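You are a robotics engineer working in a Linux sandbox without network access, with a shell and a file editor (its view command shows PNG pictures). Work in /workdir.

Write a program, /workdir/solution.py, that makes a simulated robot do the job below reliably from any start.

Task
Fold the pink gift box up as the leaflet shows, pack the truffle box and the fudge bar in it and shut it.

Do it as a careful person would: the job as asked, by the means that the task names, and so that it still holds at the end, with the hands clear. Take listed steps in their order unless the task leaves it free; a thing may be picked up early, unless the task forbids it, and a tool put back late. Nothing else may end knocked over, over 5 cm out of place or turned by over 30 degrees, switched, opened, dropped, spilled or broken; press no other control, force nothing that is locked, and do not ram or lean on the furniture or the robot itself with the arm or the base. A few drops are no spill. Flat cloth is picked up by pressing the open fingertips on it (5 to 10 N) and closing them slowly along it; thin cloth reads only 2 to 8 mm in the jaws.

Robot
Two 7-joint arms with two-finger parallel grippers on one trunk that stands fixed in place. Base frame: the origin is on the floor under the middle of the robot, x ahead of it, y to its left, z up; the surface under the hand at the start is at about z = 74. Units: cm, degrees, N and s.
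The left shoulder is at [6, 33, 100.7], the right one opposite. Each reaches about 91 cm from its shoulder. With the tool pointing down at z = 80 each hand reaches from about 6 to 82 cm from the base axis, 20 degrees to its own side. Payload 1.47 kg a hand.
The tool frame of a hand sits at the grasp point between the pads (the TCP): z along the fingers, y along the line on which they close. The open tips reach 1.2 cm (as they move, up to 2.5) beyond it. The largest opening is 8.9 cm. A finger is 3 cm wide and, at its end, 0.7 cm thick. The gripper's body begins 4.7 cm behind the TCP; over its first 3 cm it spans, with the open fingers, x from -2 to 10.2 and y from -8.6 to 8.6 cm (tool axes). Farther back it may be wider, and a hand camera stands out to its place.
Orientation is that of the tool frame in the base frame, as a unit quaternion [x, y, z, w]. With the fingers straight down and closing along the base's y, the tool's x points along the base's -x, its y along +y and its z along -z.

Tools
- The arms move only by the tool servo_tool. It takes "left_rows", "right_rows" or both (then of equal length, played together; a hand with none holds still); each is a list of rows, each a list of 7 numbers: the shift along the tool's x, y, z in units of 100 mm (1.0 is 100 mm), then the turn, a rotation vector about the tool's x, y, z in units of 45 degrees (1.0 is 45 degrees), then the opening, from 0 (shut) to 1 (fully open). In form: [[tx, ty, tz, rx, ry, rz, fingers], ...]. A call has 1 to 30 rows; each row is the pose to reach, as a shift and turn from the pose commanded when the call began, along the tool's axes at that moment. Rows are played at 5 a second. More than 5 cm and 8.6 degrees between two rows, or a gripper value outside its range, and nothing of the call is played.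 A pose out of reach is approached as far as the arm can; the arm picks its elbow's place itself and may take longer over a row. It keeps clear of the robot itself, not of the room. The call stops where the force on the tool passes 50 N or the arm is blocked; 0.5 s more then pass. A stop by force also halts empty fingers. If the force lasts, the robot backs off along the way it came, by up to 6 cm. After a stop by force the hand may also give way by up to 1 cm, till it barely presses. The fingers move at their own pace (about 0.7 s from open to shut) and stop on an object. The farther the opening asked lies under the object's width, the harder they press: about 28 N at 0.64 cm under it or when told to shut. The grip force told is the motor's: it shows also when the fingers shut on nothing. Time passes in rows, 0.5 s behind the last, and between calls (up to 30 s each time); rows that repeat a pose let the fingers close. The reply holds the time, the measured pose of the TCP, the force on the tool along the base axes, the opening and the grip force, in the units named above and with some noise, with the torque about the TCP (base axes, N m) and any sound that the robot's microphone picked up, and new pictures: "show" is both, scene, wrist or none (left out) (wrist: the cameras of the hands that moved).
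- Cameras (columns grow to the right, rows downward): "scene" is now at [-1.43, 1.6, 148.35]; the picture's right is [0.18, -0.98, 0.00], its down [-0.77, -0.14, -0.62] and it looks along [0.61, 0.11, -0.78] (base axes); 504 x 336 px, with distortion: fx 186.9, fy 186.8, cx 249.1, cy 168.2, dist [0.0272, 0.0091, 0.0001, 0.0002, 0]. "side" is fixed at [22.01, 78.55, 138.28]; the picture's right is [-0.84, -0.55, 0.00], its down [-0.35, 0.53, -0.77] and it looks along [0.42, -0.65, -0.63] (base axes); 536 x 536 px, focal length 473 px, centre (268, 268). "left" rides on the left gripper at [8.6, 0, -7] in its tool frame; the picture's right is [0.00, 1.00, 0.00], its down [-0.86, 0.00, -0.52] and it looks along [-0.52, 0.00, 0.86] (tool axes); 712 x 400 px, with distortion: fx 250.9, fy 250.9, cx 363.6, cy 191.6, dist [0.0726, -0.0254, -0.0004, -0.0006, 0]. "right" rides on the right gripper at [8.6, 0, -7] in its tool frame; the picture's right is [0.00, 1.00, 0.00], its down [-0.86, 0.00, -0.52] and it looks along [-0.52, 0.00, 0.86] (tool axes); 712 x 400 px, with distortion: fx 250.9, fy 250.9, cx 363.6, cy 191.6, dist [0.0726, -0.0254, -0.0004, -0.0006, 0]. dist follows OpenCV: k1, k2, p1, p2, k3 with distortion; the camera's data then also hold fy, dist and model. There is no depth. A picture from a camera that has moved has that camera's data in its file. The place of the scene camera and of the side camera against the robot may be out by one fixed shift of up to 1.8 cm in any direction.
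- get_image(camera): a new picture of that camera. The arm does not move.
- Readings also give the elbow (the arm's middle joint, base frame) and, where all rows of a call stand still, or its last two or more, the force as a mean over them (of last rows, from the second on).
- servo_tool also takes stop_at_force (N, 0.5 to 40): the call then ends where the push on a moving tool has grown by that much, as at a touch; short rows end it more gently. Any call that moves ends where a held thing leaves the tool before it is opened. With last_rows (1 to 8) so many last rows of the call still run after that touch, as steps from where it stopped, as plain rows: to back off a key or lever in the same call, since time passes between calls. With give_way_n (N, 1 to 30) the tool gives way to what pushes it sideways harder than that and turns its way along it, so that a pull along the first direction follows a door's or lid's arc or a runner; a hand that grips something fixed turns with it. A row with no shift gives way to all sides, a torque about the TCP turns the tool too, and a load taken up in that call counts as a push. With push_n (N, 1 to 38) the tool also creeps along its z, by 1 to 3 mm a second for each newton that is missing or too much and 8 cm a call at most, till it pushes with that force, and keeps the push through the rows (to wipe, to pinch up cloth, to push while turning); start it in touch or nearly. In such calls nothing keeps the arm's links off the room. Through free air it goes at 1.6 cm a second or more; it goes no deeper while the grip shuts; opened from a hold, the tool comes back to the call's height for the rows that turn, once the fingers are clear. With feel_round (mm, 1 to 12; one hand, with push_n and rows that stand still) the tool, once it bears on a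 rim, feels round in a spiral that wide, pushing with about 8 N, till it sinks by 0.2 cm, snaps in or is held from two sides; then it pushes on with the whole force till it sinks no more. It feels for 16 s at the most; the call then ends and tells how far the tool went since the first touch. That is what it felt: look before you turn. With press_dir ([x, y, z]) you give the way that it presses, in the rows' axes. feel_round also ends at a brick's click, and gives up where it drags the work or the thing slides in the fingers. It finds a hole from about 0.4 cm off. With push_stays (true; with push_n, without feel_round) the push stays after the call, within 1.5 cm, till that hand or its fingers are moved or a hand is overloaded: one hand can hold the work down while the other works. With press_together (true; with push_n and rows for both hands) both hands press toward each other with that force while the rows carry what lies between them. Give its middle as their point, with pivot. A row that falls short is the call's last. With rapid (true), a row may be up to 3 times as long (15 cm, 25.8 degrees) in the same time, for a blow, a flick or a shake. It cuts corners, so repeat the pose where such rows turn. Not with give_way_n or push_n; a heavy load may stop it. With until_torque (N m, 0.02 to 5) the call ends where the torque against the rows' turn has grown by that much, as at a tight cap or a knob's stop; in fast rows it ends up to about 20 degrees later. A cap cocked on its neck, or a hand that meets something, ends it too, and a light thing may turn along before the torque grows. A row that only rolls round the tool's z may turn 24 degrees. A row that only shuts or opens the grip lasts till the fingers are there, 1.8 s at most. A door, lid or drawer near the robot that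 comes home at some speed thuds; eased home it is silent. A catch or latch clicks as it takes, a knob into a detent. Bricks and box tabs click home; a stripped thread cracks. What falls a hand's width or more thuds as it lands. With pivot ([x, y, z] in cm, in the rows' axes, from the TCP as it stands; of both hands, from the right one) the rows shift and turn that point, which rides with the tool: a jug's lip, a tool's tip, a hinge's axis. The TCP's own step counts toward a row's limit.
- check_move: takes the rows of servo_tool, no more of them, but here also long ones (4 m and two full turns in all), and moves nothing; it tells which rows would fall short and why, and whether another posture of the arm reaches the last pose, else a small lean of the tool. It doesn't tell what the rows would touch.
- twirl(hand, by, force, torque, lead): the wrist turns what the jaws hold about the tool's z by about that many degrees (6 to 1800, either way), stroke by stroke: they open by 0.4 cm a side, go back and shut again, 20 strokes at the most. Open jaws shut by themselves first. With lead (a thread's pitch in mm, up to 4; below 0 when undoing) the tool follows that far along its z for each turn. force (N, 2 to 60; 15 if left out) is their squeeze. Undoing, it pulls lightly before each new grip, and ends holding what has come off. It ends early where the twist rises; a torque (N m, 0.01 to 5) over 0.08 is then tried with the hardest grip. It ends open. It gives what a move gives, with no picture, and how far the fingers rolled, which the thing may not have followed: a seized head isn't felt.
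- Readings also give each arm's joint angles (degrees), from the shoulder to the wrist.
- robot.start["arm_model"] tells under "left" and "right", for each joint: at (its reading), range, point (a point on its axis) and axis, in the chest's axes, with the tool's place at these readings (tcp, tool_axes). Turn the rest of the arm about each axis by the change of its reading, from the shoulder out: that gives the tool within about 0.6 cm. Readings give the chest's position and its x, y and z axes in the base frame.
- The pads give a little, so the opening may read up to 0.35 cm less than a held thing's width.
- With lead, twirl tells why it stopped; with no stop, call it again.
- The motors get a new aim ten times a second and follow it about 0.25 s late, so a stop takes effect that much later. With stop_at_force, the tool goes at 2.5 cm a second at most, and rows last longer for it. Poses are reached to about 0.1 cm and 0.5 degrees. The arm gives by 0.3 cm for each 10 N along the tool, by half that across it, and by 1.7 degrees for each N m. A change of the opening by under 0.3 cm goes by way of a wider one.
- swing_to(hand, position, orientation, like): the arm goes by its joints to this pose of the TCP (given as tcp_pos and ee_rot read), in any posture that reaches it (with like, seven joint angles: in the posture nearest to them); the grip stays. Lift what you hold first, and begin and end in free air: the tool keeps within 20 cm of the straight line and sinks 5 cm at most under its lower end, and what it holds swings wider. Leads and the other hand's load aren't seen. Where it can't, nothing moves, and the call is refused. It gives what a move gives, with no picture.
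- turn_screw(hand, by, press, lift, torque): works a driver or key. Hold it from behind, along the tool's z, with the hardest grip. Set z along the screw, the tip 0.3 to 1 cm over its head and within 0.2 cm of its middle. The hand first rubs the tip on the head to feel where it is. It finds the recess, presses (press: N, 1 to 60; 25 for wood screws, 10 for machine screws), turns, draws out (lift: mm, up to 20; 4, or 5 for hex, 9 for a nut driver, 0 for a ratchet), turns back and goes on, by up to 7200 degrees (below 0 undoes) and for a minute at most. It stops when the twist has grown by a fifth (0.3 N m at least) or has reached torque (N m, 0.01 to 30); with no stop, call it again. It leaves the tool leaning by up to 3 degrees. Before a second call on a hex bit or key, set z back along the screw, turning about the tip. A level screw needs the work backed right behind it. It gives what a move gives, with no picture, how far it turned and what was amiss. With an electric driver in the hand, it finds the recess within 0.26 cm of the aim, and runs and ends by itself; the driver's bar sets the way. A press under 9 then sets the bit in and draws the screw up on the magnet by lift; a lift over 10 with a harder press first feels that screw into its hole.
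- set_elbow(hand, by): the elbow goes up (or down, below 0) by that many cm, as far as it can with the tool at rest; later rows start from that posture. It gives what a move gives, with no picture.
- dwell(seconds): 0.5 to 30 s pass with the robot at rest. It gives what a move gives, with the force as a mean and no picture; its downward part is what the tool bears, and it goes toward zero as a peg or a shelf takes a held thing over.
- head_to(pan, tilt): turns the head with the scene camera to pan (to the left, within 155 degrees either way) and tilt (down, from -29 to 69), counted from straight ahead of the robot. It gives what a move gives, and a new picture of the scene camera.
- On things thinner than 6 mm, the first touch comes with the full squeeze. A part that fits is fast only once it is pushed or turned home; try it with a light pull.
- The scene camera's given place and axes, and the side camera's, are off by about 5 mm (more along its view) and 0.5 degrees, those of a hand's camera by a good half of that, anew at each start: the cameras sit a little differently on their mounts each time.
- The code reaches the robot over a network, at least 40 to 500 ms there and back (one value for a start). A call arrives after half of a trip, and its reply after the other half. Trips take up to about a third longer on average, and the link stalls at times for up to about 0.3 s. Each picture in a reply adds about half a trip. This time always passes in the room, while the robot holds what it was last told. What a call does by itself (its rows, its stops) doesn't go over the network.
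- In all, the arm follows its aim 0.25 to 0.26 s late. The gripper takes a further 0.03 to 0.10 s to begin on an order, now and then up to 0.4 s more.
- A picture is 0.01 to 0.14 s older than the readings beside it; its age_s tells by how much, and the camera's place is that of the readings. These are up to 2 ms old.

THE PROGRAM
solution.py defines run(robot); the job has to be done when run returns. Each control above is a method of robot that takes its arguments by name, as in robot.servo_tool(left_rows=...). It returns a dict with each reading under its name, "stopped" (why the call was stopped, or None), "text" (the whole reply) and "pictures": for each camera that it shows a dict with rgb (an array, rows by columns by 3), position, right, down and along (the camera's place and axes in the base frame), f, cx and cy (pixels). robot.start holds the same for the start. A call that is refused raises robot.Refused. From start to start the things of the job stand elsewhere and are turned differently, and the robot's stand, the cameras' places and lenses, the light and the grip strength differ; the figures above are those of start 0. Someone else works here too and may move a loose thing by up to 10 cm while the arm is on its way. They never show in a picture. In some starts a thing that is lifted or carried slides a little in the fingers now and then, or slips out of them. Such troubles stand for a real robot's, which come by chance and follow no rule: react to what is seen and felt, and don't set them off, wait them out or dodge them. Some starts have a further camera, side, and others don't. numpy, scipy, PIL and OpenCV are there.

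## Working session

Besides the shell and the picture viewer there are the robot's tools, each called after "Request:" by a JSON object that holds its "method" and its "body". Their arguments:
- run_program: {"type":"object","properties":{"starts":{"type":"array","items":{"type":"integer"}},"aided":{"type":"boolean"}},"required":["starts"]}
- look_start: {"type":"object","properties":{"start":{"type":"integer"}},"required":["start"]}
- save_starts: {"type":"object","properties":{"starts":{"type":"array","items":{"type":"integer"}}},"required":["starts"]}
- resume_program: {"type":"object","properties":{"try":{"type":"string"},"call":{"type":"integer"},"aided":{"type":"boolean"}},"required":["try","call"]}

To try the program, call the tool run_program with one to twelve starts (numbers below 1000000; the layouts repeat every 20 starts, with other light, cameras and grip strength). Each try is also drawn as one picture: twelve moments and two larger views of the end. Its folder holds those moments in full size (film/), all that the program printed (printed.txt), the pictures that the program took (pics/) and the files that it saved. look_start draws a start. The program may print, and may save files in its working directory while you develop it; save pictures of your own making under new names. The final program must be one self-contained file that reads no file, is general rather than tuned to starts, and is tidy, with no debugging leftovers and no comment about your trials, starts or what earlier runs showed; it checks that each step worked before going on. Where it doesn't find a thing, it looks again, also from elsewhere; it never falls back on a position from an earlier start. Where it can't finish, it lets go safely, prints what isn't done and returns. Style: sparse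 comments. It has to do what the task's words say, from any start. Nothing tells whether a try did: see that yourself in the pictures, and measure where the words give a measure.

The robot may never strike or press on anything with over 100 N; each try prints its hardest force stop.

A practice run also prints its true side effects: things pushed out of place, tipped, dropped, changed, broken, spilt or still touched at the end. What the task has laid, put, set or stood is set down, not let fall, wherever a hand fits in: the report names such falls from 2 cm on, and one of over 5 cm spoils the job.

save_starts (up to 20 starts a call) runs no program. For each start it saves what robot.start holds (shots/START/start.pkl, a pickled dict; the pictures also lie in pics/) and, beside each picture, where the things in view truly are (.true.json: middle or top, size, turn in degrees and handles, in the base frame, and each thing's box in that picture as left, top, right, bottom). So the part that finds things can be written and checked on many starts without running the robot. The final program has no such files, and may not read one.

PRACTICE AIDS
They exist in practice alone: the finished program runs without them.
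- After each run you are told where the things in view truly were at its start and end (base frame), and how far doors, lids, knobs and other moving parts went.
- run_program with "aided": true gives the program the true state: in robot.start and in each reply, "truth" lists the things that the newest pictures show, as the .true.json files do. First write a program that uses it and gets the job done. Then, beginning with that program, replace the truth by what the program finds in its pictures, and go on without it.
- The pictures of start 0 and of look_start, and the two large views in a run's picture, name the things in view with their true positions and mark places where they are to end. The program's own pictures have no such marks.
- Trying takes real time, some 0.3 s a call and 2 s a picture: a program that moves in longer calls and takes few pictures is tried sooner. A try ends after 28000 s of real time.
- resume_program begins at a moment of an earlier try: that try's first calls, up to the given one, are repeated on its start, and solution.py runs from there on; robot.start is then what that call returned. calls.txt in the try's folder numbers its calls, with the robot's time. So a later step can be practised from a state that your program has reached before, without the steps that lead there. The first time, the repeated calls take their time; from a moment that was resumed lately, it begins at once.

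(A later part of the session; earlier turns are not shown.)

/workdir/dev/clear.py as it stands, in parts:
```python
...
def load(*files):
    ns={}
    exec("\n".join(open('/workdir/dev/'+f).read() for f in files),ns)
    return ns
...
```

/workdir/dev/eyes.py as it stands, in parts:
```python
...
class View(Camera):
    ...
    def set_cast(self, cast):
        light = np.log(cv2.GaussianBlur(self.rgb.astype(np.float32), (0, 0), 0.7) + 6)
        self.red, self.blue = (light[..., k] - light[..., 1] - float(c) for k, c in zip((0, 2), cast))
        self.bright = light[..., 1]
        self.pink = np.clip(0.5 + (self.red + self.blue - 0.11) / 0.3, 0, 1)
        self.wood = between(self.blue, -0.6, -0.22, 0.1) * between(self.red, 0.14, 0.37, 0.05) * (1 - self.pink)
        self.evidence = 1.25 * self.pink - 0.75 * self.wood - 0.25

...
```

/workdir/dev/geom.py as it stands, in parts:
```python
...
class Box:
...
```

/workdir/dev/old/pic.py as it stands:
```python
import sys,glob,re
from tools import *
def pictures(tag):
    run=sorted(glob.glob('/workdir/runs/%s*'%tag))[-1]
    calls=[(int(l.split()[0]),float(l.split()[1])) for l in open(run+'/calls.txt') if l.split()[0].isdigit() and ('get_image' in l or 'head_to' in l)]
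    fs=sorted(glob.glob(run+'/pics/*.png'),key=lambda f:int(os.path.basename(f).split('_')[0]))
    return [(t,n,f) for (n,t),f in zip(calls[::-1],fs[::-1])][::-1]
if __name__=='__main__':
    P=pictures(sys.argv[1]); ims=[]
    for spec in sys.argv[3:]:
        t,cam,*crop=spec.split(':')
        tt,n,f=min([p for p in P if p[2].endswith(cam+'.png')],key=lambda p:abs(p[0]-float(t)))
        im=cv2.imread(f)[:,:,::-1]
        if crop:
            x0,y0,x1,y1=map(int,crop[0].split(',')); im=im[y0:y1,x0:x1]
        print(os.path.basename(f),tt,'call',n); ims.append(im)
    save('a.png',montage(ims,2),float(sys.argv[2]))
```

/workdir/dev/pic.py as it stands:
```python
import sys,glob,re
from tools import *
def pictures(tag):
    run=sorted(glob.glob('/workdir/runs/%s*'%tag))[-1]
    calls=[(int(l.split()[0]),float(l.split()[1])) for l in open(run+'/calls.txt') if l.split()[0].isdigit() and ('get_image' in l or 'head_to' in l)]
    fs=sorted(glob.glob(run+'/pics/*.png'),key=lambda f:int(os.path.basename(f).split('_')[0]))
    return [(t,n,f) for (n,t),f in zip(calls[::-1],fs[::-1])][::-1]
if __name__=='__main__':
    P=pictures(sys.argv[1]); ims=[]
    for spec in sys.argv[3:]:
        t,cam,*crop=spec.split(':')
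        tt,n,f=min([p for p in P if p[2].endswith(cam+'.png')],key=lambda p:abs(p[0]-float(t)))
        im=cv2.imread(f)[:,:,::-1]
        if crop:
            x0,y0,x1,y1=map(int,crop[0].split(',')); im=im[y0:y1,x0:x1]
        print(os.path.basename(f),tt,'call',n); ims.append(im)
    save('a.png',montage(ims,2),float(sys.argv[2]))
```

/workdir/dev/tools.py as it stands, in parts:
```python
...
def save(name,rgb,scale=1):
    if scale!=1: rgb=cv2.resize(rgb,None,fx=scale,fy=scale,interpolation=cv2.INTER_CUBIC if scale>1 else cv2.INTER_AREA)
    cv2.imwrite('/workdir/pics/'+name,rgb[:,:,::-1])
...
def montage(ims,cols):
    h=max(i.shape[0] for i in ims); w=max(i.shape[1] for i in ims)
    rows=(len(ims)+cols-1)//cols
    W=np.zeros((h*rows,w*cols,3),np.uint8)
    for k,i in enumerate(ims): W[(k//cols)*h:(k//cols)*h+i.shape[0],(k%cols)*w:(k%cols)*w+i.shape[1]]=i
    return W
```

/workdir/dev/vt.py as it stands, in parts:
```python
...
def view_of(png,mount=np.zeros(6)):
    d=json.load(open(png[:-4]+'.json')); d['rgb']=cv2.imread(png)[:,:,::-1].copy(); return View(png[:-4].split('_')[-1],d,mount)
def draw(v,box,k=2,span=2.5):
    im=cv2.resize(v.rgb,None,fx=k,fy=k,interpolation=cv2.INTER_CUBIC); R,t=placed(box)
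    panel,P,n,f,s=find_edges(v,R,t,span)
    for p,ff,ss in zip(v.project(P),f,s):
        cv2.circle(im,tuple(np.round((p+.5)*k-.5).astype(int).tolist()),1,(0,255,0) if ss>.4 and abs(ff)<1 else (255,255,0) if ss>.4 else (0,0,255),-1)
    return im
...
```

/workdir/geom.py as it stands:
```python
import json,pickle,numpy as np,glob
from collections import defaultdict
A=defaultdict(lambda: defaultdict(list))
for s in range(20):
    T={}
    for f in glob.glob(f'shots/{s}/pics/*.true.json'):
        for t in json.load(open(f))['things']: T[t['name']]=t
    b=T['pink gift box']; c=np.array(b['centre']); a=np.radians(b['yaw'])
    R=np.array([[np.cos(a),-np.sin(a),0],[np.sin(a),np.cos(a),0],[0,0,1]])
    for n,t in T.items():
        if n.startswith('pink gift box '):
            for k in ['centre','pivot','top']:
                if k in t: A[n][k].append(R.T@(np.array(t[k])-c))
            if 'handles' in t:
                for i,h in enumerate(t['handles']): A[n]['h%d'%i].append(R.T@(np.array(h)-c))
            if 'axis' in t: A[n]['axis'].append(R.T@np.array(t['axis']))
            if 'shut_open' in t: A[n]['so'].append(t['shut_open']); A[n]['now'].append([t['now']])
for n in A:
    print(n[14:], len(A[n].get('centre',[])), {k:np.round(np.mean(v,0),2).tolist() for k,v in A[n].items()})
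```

View /workdir/runs/048_start7/film.png

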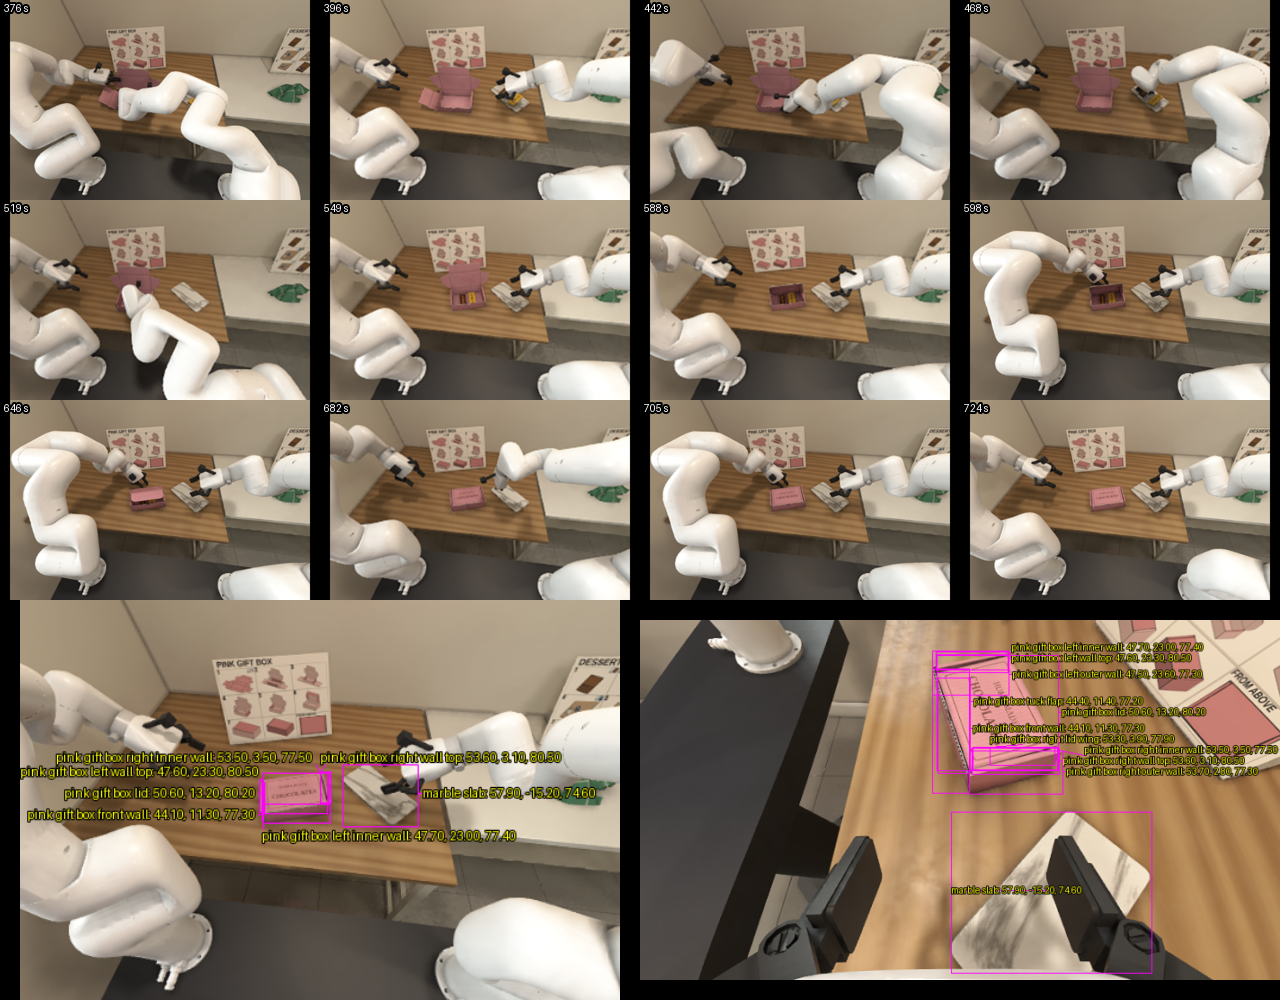

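```bash
cd /workdir/dev; cut -c1-190 ../runs/048_start7/trace.txt | grep -v get_i | sed -E "s/servo play<//; s/\[\('l'/l/; s/\('r'/r/; s/[][()',]//g"
```

```text
212 398.1 hover<approach<take<roll_side l 0 8.89 0.4 0.2 0.4 r 5 4.01 -0.3 -0.4 -1.0 36 7 15 133 62 17 -101
215 401.9 take<roll_side l 0 8.89 -0.12 -0.14 -0.19 r 9 0.25 0.31 -0.22 0.3 36 28 19 120 69 12 -110
216 403.6 set<take<roll_side l 0 8.89 -0.11 0.13 -0.18 r 6 0.25 -0.36 0.12 0.98 36 28 16 118 64 17 -104
217 405.1 hover<roll_side l 4 0.0 0.3 0.2 -0.7 -44 18 6 114 28 72 -140 r 0 0.25 0.9 -0.3 0.4
218 409.5 roll_side l 19 0.0 -0.19 1.21 0.07 -32 5 17 134 40 57 -130 r 0 0.25 -0.28 -1.32 0.25
219 413.9 roll_side l 19 0.0 -0.83 1.31 0.13 -31 -16 30 156 62 29 -48 r 0 0.33 0.6 -1.44 0.39
222 418.8 roll_side l 11 5.0 -0.71 3.06 2.61 -26 -5 37 156 63 9 -45 r 0 0.25 0.31 -2.55 0.24
223 421.5 roll_side l 8 3.51 0.63 4.67 2.42 -91 -3 95 160 -11 -2 19 r 0 0.32 -0.31 -4.56 0.11
224 422.9 roll_side l 4 2.46 1.36 3.49 3.39 -102 -4 106 161 -9 -3 17 r 0 0.32 -0.11 -5.03 0.2
225 424.9 latch<latch<finish_roll<roll_side l 6 2.19 -0.42 -1.78 6.79 -117 -2 121 161 -6 -4 13 r 0 0.28 -0.17 1.62 0.52
226 427.1 latch<latch<finish_roll<roll_side l 6 1.96 2.07 0.92 0.52 -118 -2 121 161 -5 -4 12 r 0 0.28 -2.07 -0.66 0.42
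227 429.0 latch<latch<finish_roll<roll_side l 6 1.81 1.25 2.09 2.34 -117 -2 120 161 -6 -3 13 r 0 0.28 -1.75 -1.68 0.22
228 431.7 latch<latch<finish_roll<roll_side l 6 1.04 -1.51 3.75 6.61 -117 -2 120 161 -6 -3 12 r 0 0.28 -0.67 -3.05 0.4
229 433.8 latch<latch<finish_roll<roll_side l 3 0.94 -4.95 0.94 8.78 -116 -2 118 161 -7 -3 12 r 0 0.3 2.05 -1.34 0.51
230 435.4 latch<latch<finish_roll<roll_side l 5 0.94 4.19 1.04 16.38 -137 -5 141 161 -6 -8 12 r 0 0.3 1.68 -1.91 0.26
231 437.6 latch<latch<finish_roll<roll_side l 3 1.38 -0.04 0.28 0.27 -137 -5 140 162 -5 -8 12 r 0 0.31 -0.07 -0.11 0.11
232 439.5 latch<latch<finish_roll<roll_side l 3 3.45 0.4 -0.5 0.4 -131 14 125 160 -56 11 49 r 0 0.31 0.1 0.6 -0.2
233 441.7 park<finish_roll<roll_side l 8 8.83 -0.8 -1.1 0.3 -140 49 123 147 -49 50 17 r 0 0.31 0.4 0.4 -0.1
234 446.1 swing swing<swing<park<finish_roll<roll_side l 0 8.83 -0.3 0.6 0.4 -45 14 3 111 37 97 -142 r 0 0.31 -0.4 -0.2 -0.4
235 447.1 swing<park<finish_roll<roll_side l 2 8.83 0.14 -0.12 0.03 -45 14 3 111 37 97 -142 r 0 0.31 -0.28 0.04 0.3
236 448.7 leave<finish_roll<roll_side l 0 8.83 0.02 -0.11 0.2 r 3 4.45 0.03 -0.02 0.16 36 28 16 118 63 18 -103
237 450.9 park<leave<finish_roll<roll_side l 0 8.83 0.3 -0.1 -0.2 r 8 8.87 0.1 0.3 0.2 17 -7 0 138 71 56 -120
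240 454.0 travel<look_for<pack l 0 8.83 -0.1 0.8 0.8 r 8 8.87 0.3 -0.5 0.2 -2 4 -18 110 37 83 -120
242 459.7 swing swing<swing<pick_up<pack l 0 8.83 0.3 -0.2 -0.4 r 0 8.87 -0.3 0.2 0.5 32 19 -4 110 -35 46 91
243 460.9 swing<pick_up<pack l 0 8.83 0.29 0.0 -0.17 r 2 6.56 0.2 -0.06 -0.08 32 19 -4 110 -35 46 91
244 461.9 pick_up<pack l 0 8.83 0.01 0.06 0.01 r 2 6.56 -0.1 -0.47 0.04 32 19 -4 110 -35 46 91
246 463.3 pick_up<pack l 0 8.83 1.0 -0.4 -0.3 r 3 6.56 -0.4 0.3 0.6 32 26 -6 110 -38 39 96
248 464.6 pick_up<pack l 0 8.83 0.3 0.7 -0.3 r 2 6.56 0.4 0.1 0.1 33 30 -7 110 -41 35 99
249 467.8 touch_down<pick_up<pack l 0 8.83 0.8 -0.2 -0.4 r 14 6.56 -0.5 0.6 0.9 33 33 -8 110 -42 33 101
250 469.8 pick_up<pack l 0 8.83 -0.17 -0.16 0.01 r 5 4.42 -0.12 -0.26 0.03 33 32 -8 110 -42 33 100
251 475.8 put_in<pack l 0 8.83 1.3 -0.7 0.4 r 27 4.42 0.6 -0.2 -1.0 55 40 8 84 -40 48 83
253 480.0 put_in<pack l 0 8.83 0.5 -0.5 1.5 r 9 4.42 -0.5 0.1 -0.1 55 48 6 82 -43 41 86
254 482.3 touch_down<let_go<put_in<pack l 0 8.83 -0.1 -0.1 -0.1 r 7 4.42 0.5 -0.4 -0.1 55 50 5 81 -44 40 87
255 484.7 let_go<put_in<pack l 0 8.83 0.9 -0.2 0.4 r 9 7.01 0.0 0.0 -0.7 54 39 8 81 -38 50 79
258 488.3 park<park_both<pack l 0 8.83 0.0 -0.1 -0.7 r 12 8.87 -0.5 -0.9 -0.4 38 -13 2 140 -30 34 60
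259 492.7 swing swing<swing<park<park_both<pack l 0 8.83 -0.2 -1.3 0.4 r 0 8.87 0.1 0.1 0.3 22 -7 -5 138 70 55 -120
260 493.7 swing<park<park_both<pack l 0 8.83 0.11 -0.21 0.06 r 2 8.87 -0.13 0.0 0.42 22 -7 -5 138 70 55 -120
263 496.7 travel<look_for<pack l 0 8.83 -0.2 -0.6 -0.1 r 8 8.87 0.1 0.0 -0.1 3 4 -23 110 37 83 -120
265 499.7 pick_up<pack l 0 8.83 -0.5 0.7 1.0 r 8 6.56 -0.2 -0.2 1.1 14 25 -9 96 24 80 -142
267 501.1 pick_up<pack l 0 8.83 0.6 -0.1 -0.2 r 3 6.56 0.2 0.2 0.7 14 30 -8 99 26 73 -145
269 502.3 pick_up<pack l 0 8.83 -0.9 0.1 0.2 r 2 6.56 0.1 -0.8 0.4 13 33 -8 100 26 70 -146
270 505.5 touch_down<pick_up<pack l 0 8.83 1.0 0.2 -0.3 r 14 6.56 0.6 0.4 1.2 13 36 -7 100 27 67 -147
271 507.3 pick_up<pack l 0 8.83 -0.32 -0.13 -0.18 r 5 4.39 0.09 0.02 -0.06 13 35 -7 100 27 67 -147
272 514.1 put_in<pack l 0 8.83 -0.1 0.5 -0.6 r 30 4.39 -0.4 -0.6 -0.1 110 55 -66 100 40 39 33
273 514.9 put_in<pack l 0 8.83 0.06 -0.11 -0.1 r 1 4.39 -0.14 -0.28 -0.8 110 55 -66 100 40 39 33
275 519.1 put_in<pack l 0 8.83 -1.3 -0.4 -0.5 r 9 4.39 -0.3 0.4 -0.5 103 61 -57 97 44 32 32
276 521.2 touch_down<let_go<put_in<pack l 0 8.83 0.2 0.1 -0.1 r 7 4.39 0.4 0.5 -0.4 102 62 -56 97 44 31 32
277 523.8 let_go<put_in<pack l 0 8.83 0.1 0.1 0.5 r 9 7.04 -0.5 -0.2 1.0 108 53 -67 97 36 43 33
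280 527.2 park<park_both<pack l 0 8.83 0.8 -0.1 0.0 r 10 8.87 -0.7 -0.4 -0.4 150 36 -111 140 31 34 16
281 531.9 swing swing<swing<park<park_both<pack l 0 8.83 0.0 -0.4 -0.3 r 0 8.87 0.8 -1.2 -0.4 22 -7 -5 138 70 55 -120
282 532.9 swing<park<park_both<pack l 0 8.83 -0.54 0.11 -0.14 r 2 8.87 0.05 0.01 -0.03 22 -7 -5 138 70 55 -120
283 535.5 hover<approach<take<bring<fold_wings<clo l 0 8.83 -0.4 -0.1 0.9 r 8 3.97 0.7 0.3 -0.9 48 29 9 88 -6 63 -35
286 539.2 take<bring<fold_wings<close_up l 0 8.83 0.04 0.03 0.13 r 9 0.29 0.15 -0.23 -0.12 48 37 8 94 -8 49 -34
287 541.0 set<take<bring<fold_wings<close_up l 0 8.83 0.09 0.03 -0.13 r 6 0.29 -0.01 -0.72 2.36 48 36 8 95 -8 48 -33
288 544.7 bring<fold_wings<close_up l 0 8.83 -0.4 -0.2 0.0 r 15 0.29 0.2 -0.5 -1.2 37 30 10 107 -8 43 -53
289 546.3 leave<bring<fold_wings<close_up l 0 8.83 0.1 -0.17 0.1 r 3 4.47 0.03 -0.11 -0.03 37 30 10 107 -9 43 -53
290 549.1 park<leave<bring<fold_wings<close_up l 0 8.83 -0.1 -0.4 0.3 r 11 8.85 0.1 0.0 0.3 6 -3 -2 134 64 65 -124
291 551.5 park<park_both<bring<fold_wings<close_up l 9 8.83 -0.6 0.7 -0.6 -39 10 7 116 43 90 -137 r 0 8.85 0.1 0.1 0.5
294 554.1 hover<approach<fold_wings<close_up l 6 3.01 0.4 0.8 -0.4 -21 4 19 115 19 62 -86 r 0 8.85 -0.3 0.0 0.2
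295 556.1 hover<approach<fold_wings<close_up l 0 3.01 -0.2 -0.7 -0.1 r 6 2.96 0.1 -0.2 0.3 23 40 2 62 16 78 -83
299 562.0 fold_wings<close_up l 8 0.28 0.28 -0.03 -0.06 -20 7 19 120 19 55 -86 r 8 0.29 0.02 0.26 -0.02 26 42 0 67 18 72 -84
300 567.6 fold_wings<close_up l 25 0.28 -0.6 0.6 1.1 -49 -40 74 166 -25 -11 74 r 25 0.29 -1.0 -1.3 3.2 106 36 -71 134 -34 -14 72
301 570.6 fold_wings<close_up l 10 2.4 -0.6 0.6 0.4 16 -19 -22 147 3 44 9 r 0 0.3 -0.6 -0.4 4.1
302 576.3 fold_wings<close_up l 0 2.4 0.3 0.5 -0.4 r 23 2.43 0.0 0.2 0.2 57 18 -37 109 26 53 -8
303 578.3 park<park_both<fold_wings<close_up l 7 8.89 0.2 -0.8 0.0 14 -16 -25 135 3 54 3 r 0 2.43 1.1 0.6 0.2
304 581.9 swing swing<swing<park<park_both<fold_wings<close_up l 0 8.89 0.5 -0.3 -0.6 -34 10 0 116 43 91 -137 r 0 2.43 0.0 0.3 0.4
305 582.9 swing<park<park_both<fold_wings<close_up l 2 8.89 0.41 -0.26 0.2 -33 10 0 116 43 91 -137 r 0 2.43 0.13 0.12 0.12
306 585.1 park<park_both<fold_wings<close_up l 0 8.89 0.0 -0.2 0.5 r 8 8.88 0.0 -0.3 0.8 59 -8 -36 127 6 53 6
307 588.5 swing swing<swing<park<park_both<fold_wings<close_up l 0 8.89 0.3 0.0 0.6 r 0 8.88 0.5 -0.2 -0.6 17 -3 -13 134 64 65 -124
308 589.5 swing<park<park_both<fold_wings<close_up l 0 8.89 -0.14 -0.17 -0.09 r 2 8.88 -0.26 -0.01 -0.08 17 -3 -13 134 64 65 -124
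311 597.5 backed<__enter__<bend_tuck<close_up l 20 3.59 0.0 0.5 -0.1 -2 35 7 101 42 55 -13 r 20 8.88 -0.9 0.9 -0.4 17 -3 -13 134 64 65 -124
315 603.7 backed<__enter__<bend_tuck<close_up l 13 3.59 0.6 0.7 -0.3 -2 32 7 106 44 53 -14 r 13 4.05 0.2 0.1 -0.1 28 16 -5 109 14 50 -0
316 608.8 bend_tuck<close_up l 0 3.59 0.02 -0.14 -0.37 r 19 0.32 0.03 0.49 0.45 7 34 9 110 86 87 -0
317 615.6 bend_tuck<close_up l 0 3.59 1.1 0.9 0.4 r 30 0.32 -1.0 -0.5 1.8 6 38 10 115 86 86 -75
318 619.6 bend_tuck<close_up l 0 3.59 0.6 0.5 -0.6 r 15 7.01 -0.6 -0.8 -0.2 29 16 -6 109 14 50 -1
319 622.6 backed<__exit__<bend_tuck<close_up l 8 3.59 0.0 0.0 0.0 -16 23 -1 102 35 77 -21 r 0 7.01 -0.8 -0.1 0.3
320 625.5 park<park_both<backed<__exit__<bend_tuck l 8 8.85 0.4 -0.2 -1.1 -21 4 -5 116 31 84 -25 r 0 7.01 0.0 -0.3 -0.3
321 628.6 swing swing<swing<park<park_both<backed<__exit__<ben l 0 8.85 0.4 0.4 0.0 -35 10 2 116 43 91 -137 r 0 7.01 0.6 -0.3 -0.1
322 629.6 swing<park<park_both<backed<__exit__<ben l 2 8.85 -0.06 0.43 -0.37 -35 10 2 116 43 91 -137 r 0 7.01 0.08 -0.06 -0.07
323 631.8 park<park_both<backed<__exit__<bend_tuck l 0 8.85 -0.3 -0.5 0.2 r 8 8.9 0.7 -0.3 0.0 28 -6 -6 127 11 54 2
324 635.1 swing swing<swing<park<park_both<backed<__exit__<ben l 0 8.85 -0.3 -0.1 0.4 r 0 8.9 0.3 0.4 -0.1 15 -3 -10 134 64 65 -123
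325 636.1 swing<park<park_both<backed<__exit__<ben l 0 8.85 -0.44 -0.18 -0.17 r 2 8.9 0.32 0.04 -0.04 15 -3 -10 134 64 65 -123
328 645.7 backed<__enter__<shut_lid<close_up l 20 3.59 0.8 0.6 -0.5 -3 35 8 102 42 55 -13 r 20 8.9 -0.8 0.0 0.1 15 -3 -10 134 64 65 -123
332 652.2 backed<__enter__<shut_lid<close_up l 13 3.59 0.1 0.3 -0.1 -2 32 8 107 43 53 -14 r 13 3.94 -0.1 -0.2 -0.3 26 15 -3 110 13 50 0
333 657.0 shut_lid<close_up l 0 3.59 0.6 0.4 -0.1 r 21 5.01 0.5 0.6 0.3 41 14 11 116 -37 32 -25
334 662.2 shut_lid<close_up l 0 3.59 2.13 0.71 1.4 r 23 5.03 -0.41 -0.26 4.18 32 31 20 100 -21 45 -43
335 665.6 shut_lid<close_up l 0 3.59 -0.4 -0.1 0.0 r 8 0.03 0.0 -0.2 -0.7 31 25 22 99 -17 52 -46
336 668.4 shut_lid<close_up l 0 3.59 0.08 -0.04 0.01 r 11 0.03 0.77 0.6 2.88 35 30 16 102 -22 41 -41
337 670.0 shut_lid<close_up l 0 3.59 0.13 -0.11 0.01 r 5 0.03 1.42 0.22 2.62 35 31 16 102 -23 40 -41
338 671.6 shut_lid<close_up l 0 3.59 -0.09 0.12 -0.1 r 5 0.03 1.4 0.1 2.35 35 31 16 102 -23 40 -41
339 673.2 shut_lid<close_up l 0 3.59 0.02 -0.04 0.11 r 5 0.03 0.69 -0.54 2.37 35 31 16 102 -23 39 -41
340 674.8 shut_lid<close_up l 0 3.59 0.03 0.15 0.05 r 5 0.03 0.23 -1.52 6.86 35 31 16 103 -24 39 -40
341 677.6 shut_lid<close_up l 0 3.59 -0.3 -0.9 0.5 r 11 0.03 0.5 -0.7 0.8 17 5 16 123 -7 41 -68
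342 679.8 backed<__exit__<shut_lid<close_up l 8 3.59 -0.2 0.4 -0.5 -17 22 -0 102 35 76 -21 r 0 0.03 0.5 -0.7 -0.2
343 682.0 park<park_both<backed<__exit__<shut_lid< l 8 8.87 0.2 0.8 0.1 -22 4 -4 117 31 83 -24 r 0 0.03 -1.1 0.2 0.0
344 685.1 swing swing<swing<park<park_both<backed<__exit__<shu l 0 8.87 -0.2 0.8 -0.3 -30 10 -3 116 44 92 -138 r 0 0.03 0.1 0.0 -0.9
345 686.1 swing<park<park_both<backed<__exit__<shu l 2 8.87 -0.11 -0.1 -0.15 -30 10 -3 116 44 92 -138 r 0 0.03 0.08 -0.05 -0.02
346 689.1 park<park_both<backed<__exit__<shut_lid< l 0 8.87 -0.1 -0.6 0.1 r 12 8.83 0.2 -0.2 0.6 10 -3 -6 134 64 64 -124
352 703.8 backed<__enter__<bend_tuck<close_up l 20 3.62 -0.4 -0.1 -0.1 -3 35 8 102 42 54 -13 r 20 8.83 0.3 0.0 0.1 10 -3 -6 134 64 64 -124
356 710.1 backed<__enter__<bend_tuck<close_up l 13 3.62 1.0 1.3 0.2 -3 32 9 107 43 52 -14 r 13 3.95 -0.1 0.3 0.4 22 16 1 109 12 50 1
357 713.3 bend_tuck<close_up l 0 3.62 1.1 -0.2 -0.4 r 21 3.95 -0.6 -0.6 1.9 -11 43 18 116 77 70 -142
358 714.7 draw_back l 3 5.61 0.31 -0.13 0.13 -3 32 9 107 43 52 -14 r 3 5.98 -0.24 -0.07 1.73 -11 43 18 115 76 70 -142
359 717.6 park<draw_back l 11 8.88 0.2 0.3 -0.5 -21 4 -5 117 31 83 -25 r 0 5.98 -0.3 0.1 1.1
360 720.7 swing swing<swing<park<draw_back l 0 8.88 0.0 0.9 -0.9 -34 10 1 116 43 91 -138 r 0 5.98 -0.6 0.2 1.9
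361 721.7 swing<park<draw_back l 2 8.88 0.03 -0.01 0.08 -34 10 1 116 43 91 -137 r 0 5.98 -0.54 0.12 1.87
362 724.1 park<draw_back l 0 8.88 -0.3 -0.3 0.3 r 9 8.9 0.1 0.3 0.3 -14 -4 17 134 65 66 -125
```

```bash
cd /workdir/dev; cat vt.py | head -60; ls ../runs/048_start7/pics | tail -50 | tr '\n' ' '
```

```text
from tools import *
from clear import load
import time
ns=load('base.py','kin.py','motion.py','geom.py','eyes.py'); globals().update(ns)
np.set_printoptions(precision=2,suppress=True,linewidth=200)
def view_of(png,mount=np.zeros(6)):
    d=json.load(open(png[:-4]+'.json')); d['rgb']=cv2.imread(png)[:,:,::-1].copy(); return View(png[:-4].split('_')[-1],d,mount)
def draw(v,box,k=2,span=2.5):
    im=cv2.resize(v.rgb,None,fx=k,fy=k,interpolation=cv2.INTER_CUBIC); R,t=placed(box)
    panel,P,n,f,s=find_edges(v,R,t,span)
    for p,ff,ss in zip(v.project(P),f,s):
        cv2.circle(im,tuple(np.round((p+.5)*k-.5).astype(int).tolist()),1,(0,255,0) if ss>.4 and abs(ff)<1 else (255,255,0) if ss>.4 else (0,0,255),-1)
    return im
def show(b): return '%s %.1f '%(b.o,b.yaw)+' '.join('%s=%.0f'%(''.join(w[0] for w in k.split()) if ' ' in k else k,a) for k,a in b.angles.items())
333_left.json 333_left.png 334_right.json 334_right.png 342_left.json 342_left.png 343_right.json 343_right.png 346_left.json 346_left.png 347_right.json 347_right.png 348_scene.json 348_scene.png 360_left.json 360_left.png 361_right.json 361_right.png 363_left.json 363_left.png 364_right.json 364_right.png 365_scene.json 365_scene.png 378_left.json 378_left.png 379_right.json 379_right.png 381_left.json 381_left.png 382_right.json 382_right.png 383_scene.json 383_scene.png 400_left.json 400_left.png 401_right.json 401_right.png 402_left.json 402_left.png 403_right.json 403_right.png 404_scene.json 404_scene.png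 406_left.json 406_left.png 407_right.json 407_right.png 408_scene.json 408_scene.png 
```

```bash
cd /workdir/dev; cat > t9.py <<'EOF'
from vt import *
import pic
def record(tag,call):
    run=sorted(glob.glob('/workdir/runs/%s*'%tag))[-1]
    r=[r for r in pickle.load(open(run+'/sees.pkl','rb')) if r['call']==call][0]
    fs=sorted(glob.glob(run+'/pics/*.png')); V=[]
    P={n:f for t,n,f in pic.pictures(tag)}
    for name,n,pos in r['shots']:
        v=view_of(P[n],r['mounts'][name]); v.set_cast(r['casts'][name]); V.append(v)
        assert np.allclose(v.told[0],pos,atol=.02),(P[n],pos)
    return r,V
def box_of(t): return Box(*t[0],t[1],t[2])
if __name__=='__main__':
    ims=[]
    for c in sys.argv[2:]:
        r,V=record(sys.argv[1],int(c))
        for v in V[:2]:
            im=draw(v,box_of(r['got']),1); ims+=[im,np.uint8(np.dstack([v.pink,v.wood,0*v.pink])*255)]
    save('a.png',montage(ims,2),0.8)
EOF
python3 t9.py 048 298 331
```

```text
(no output)
```

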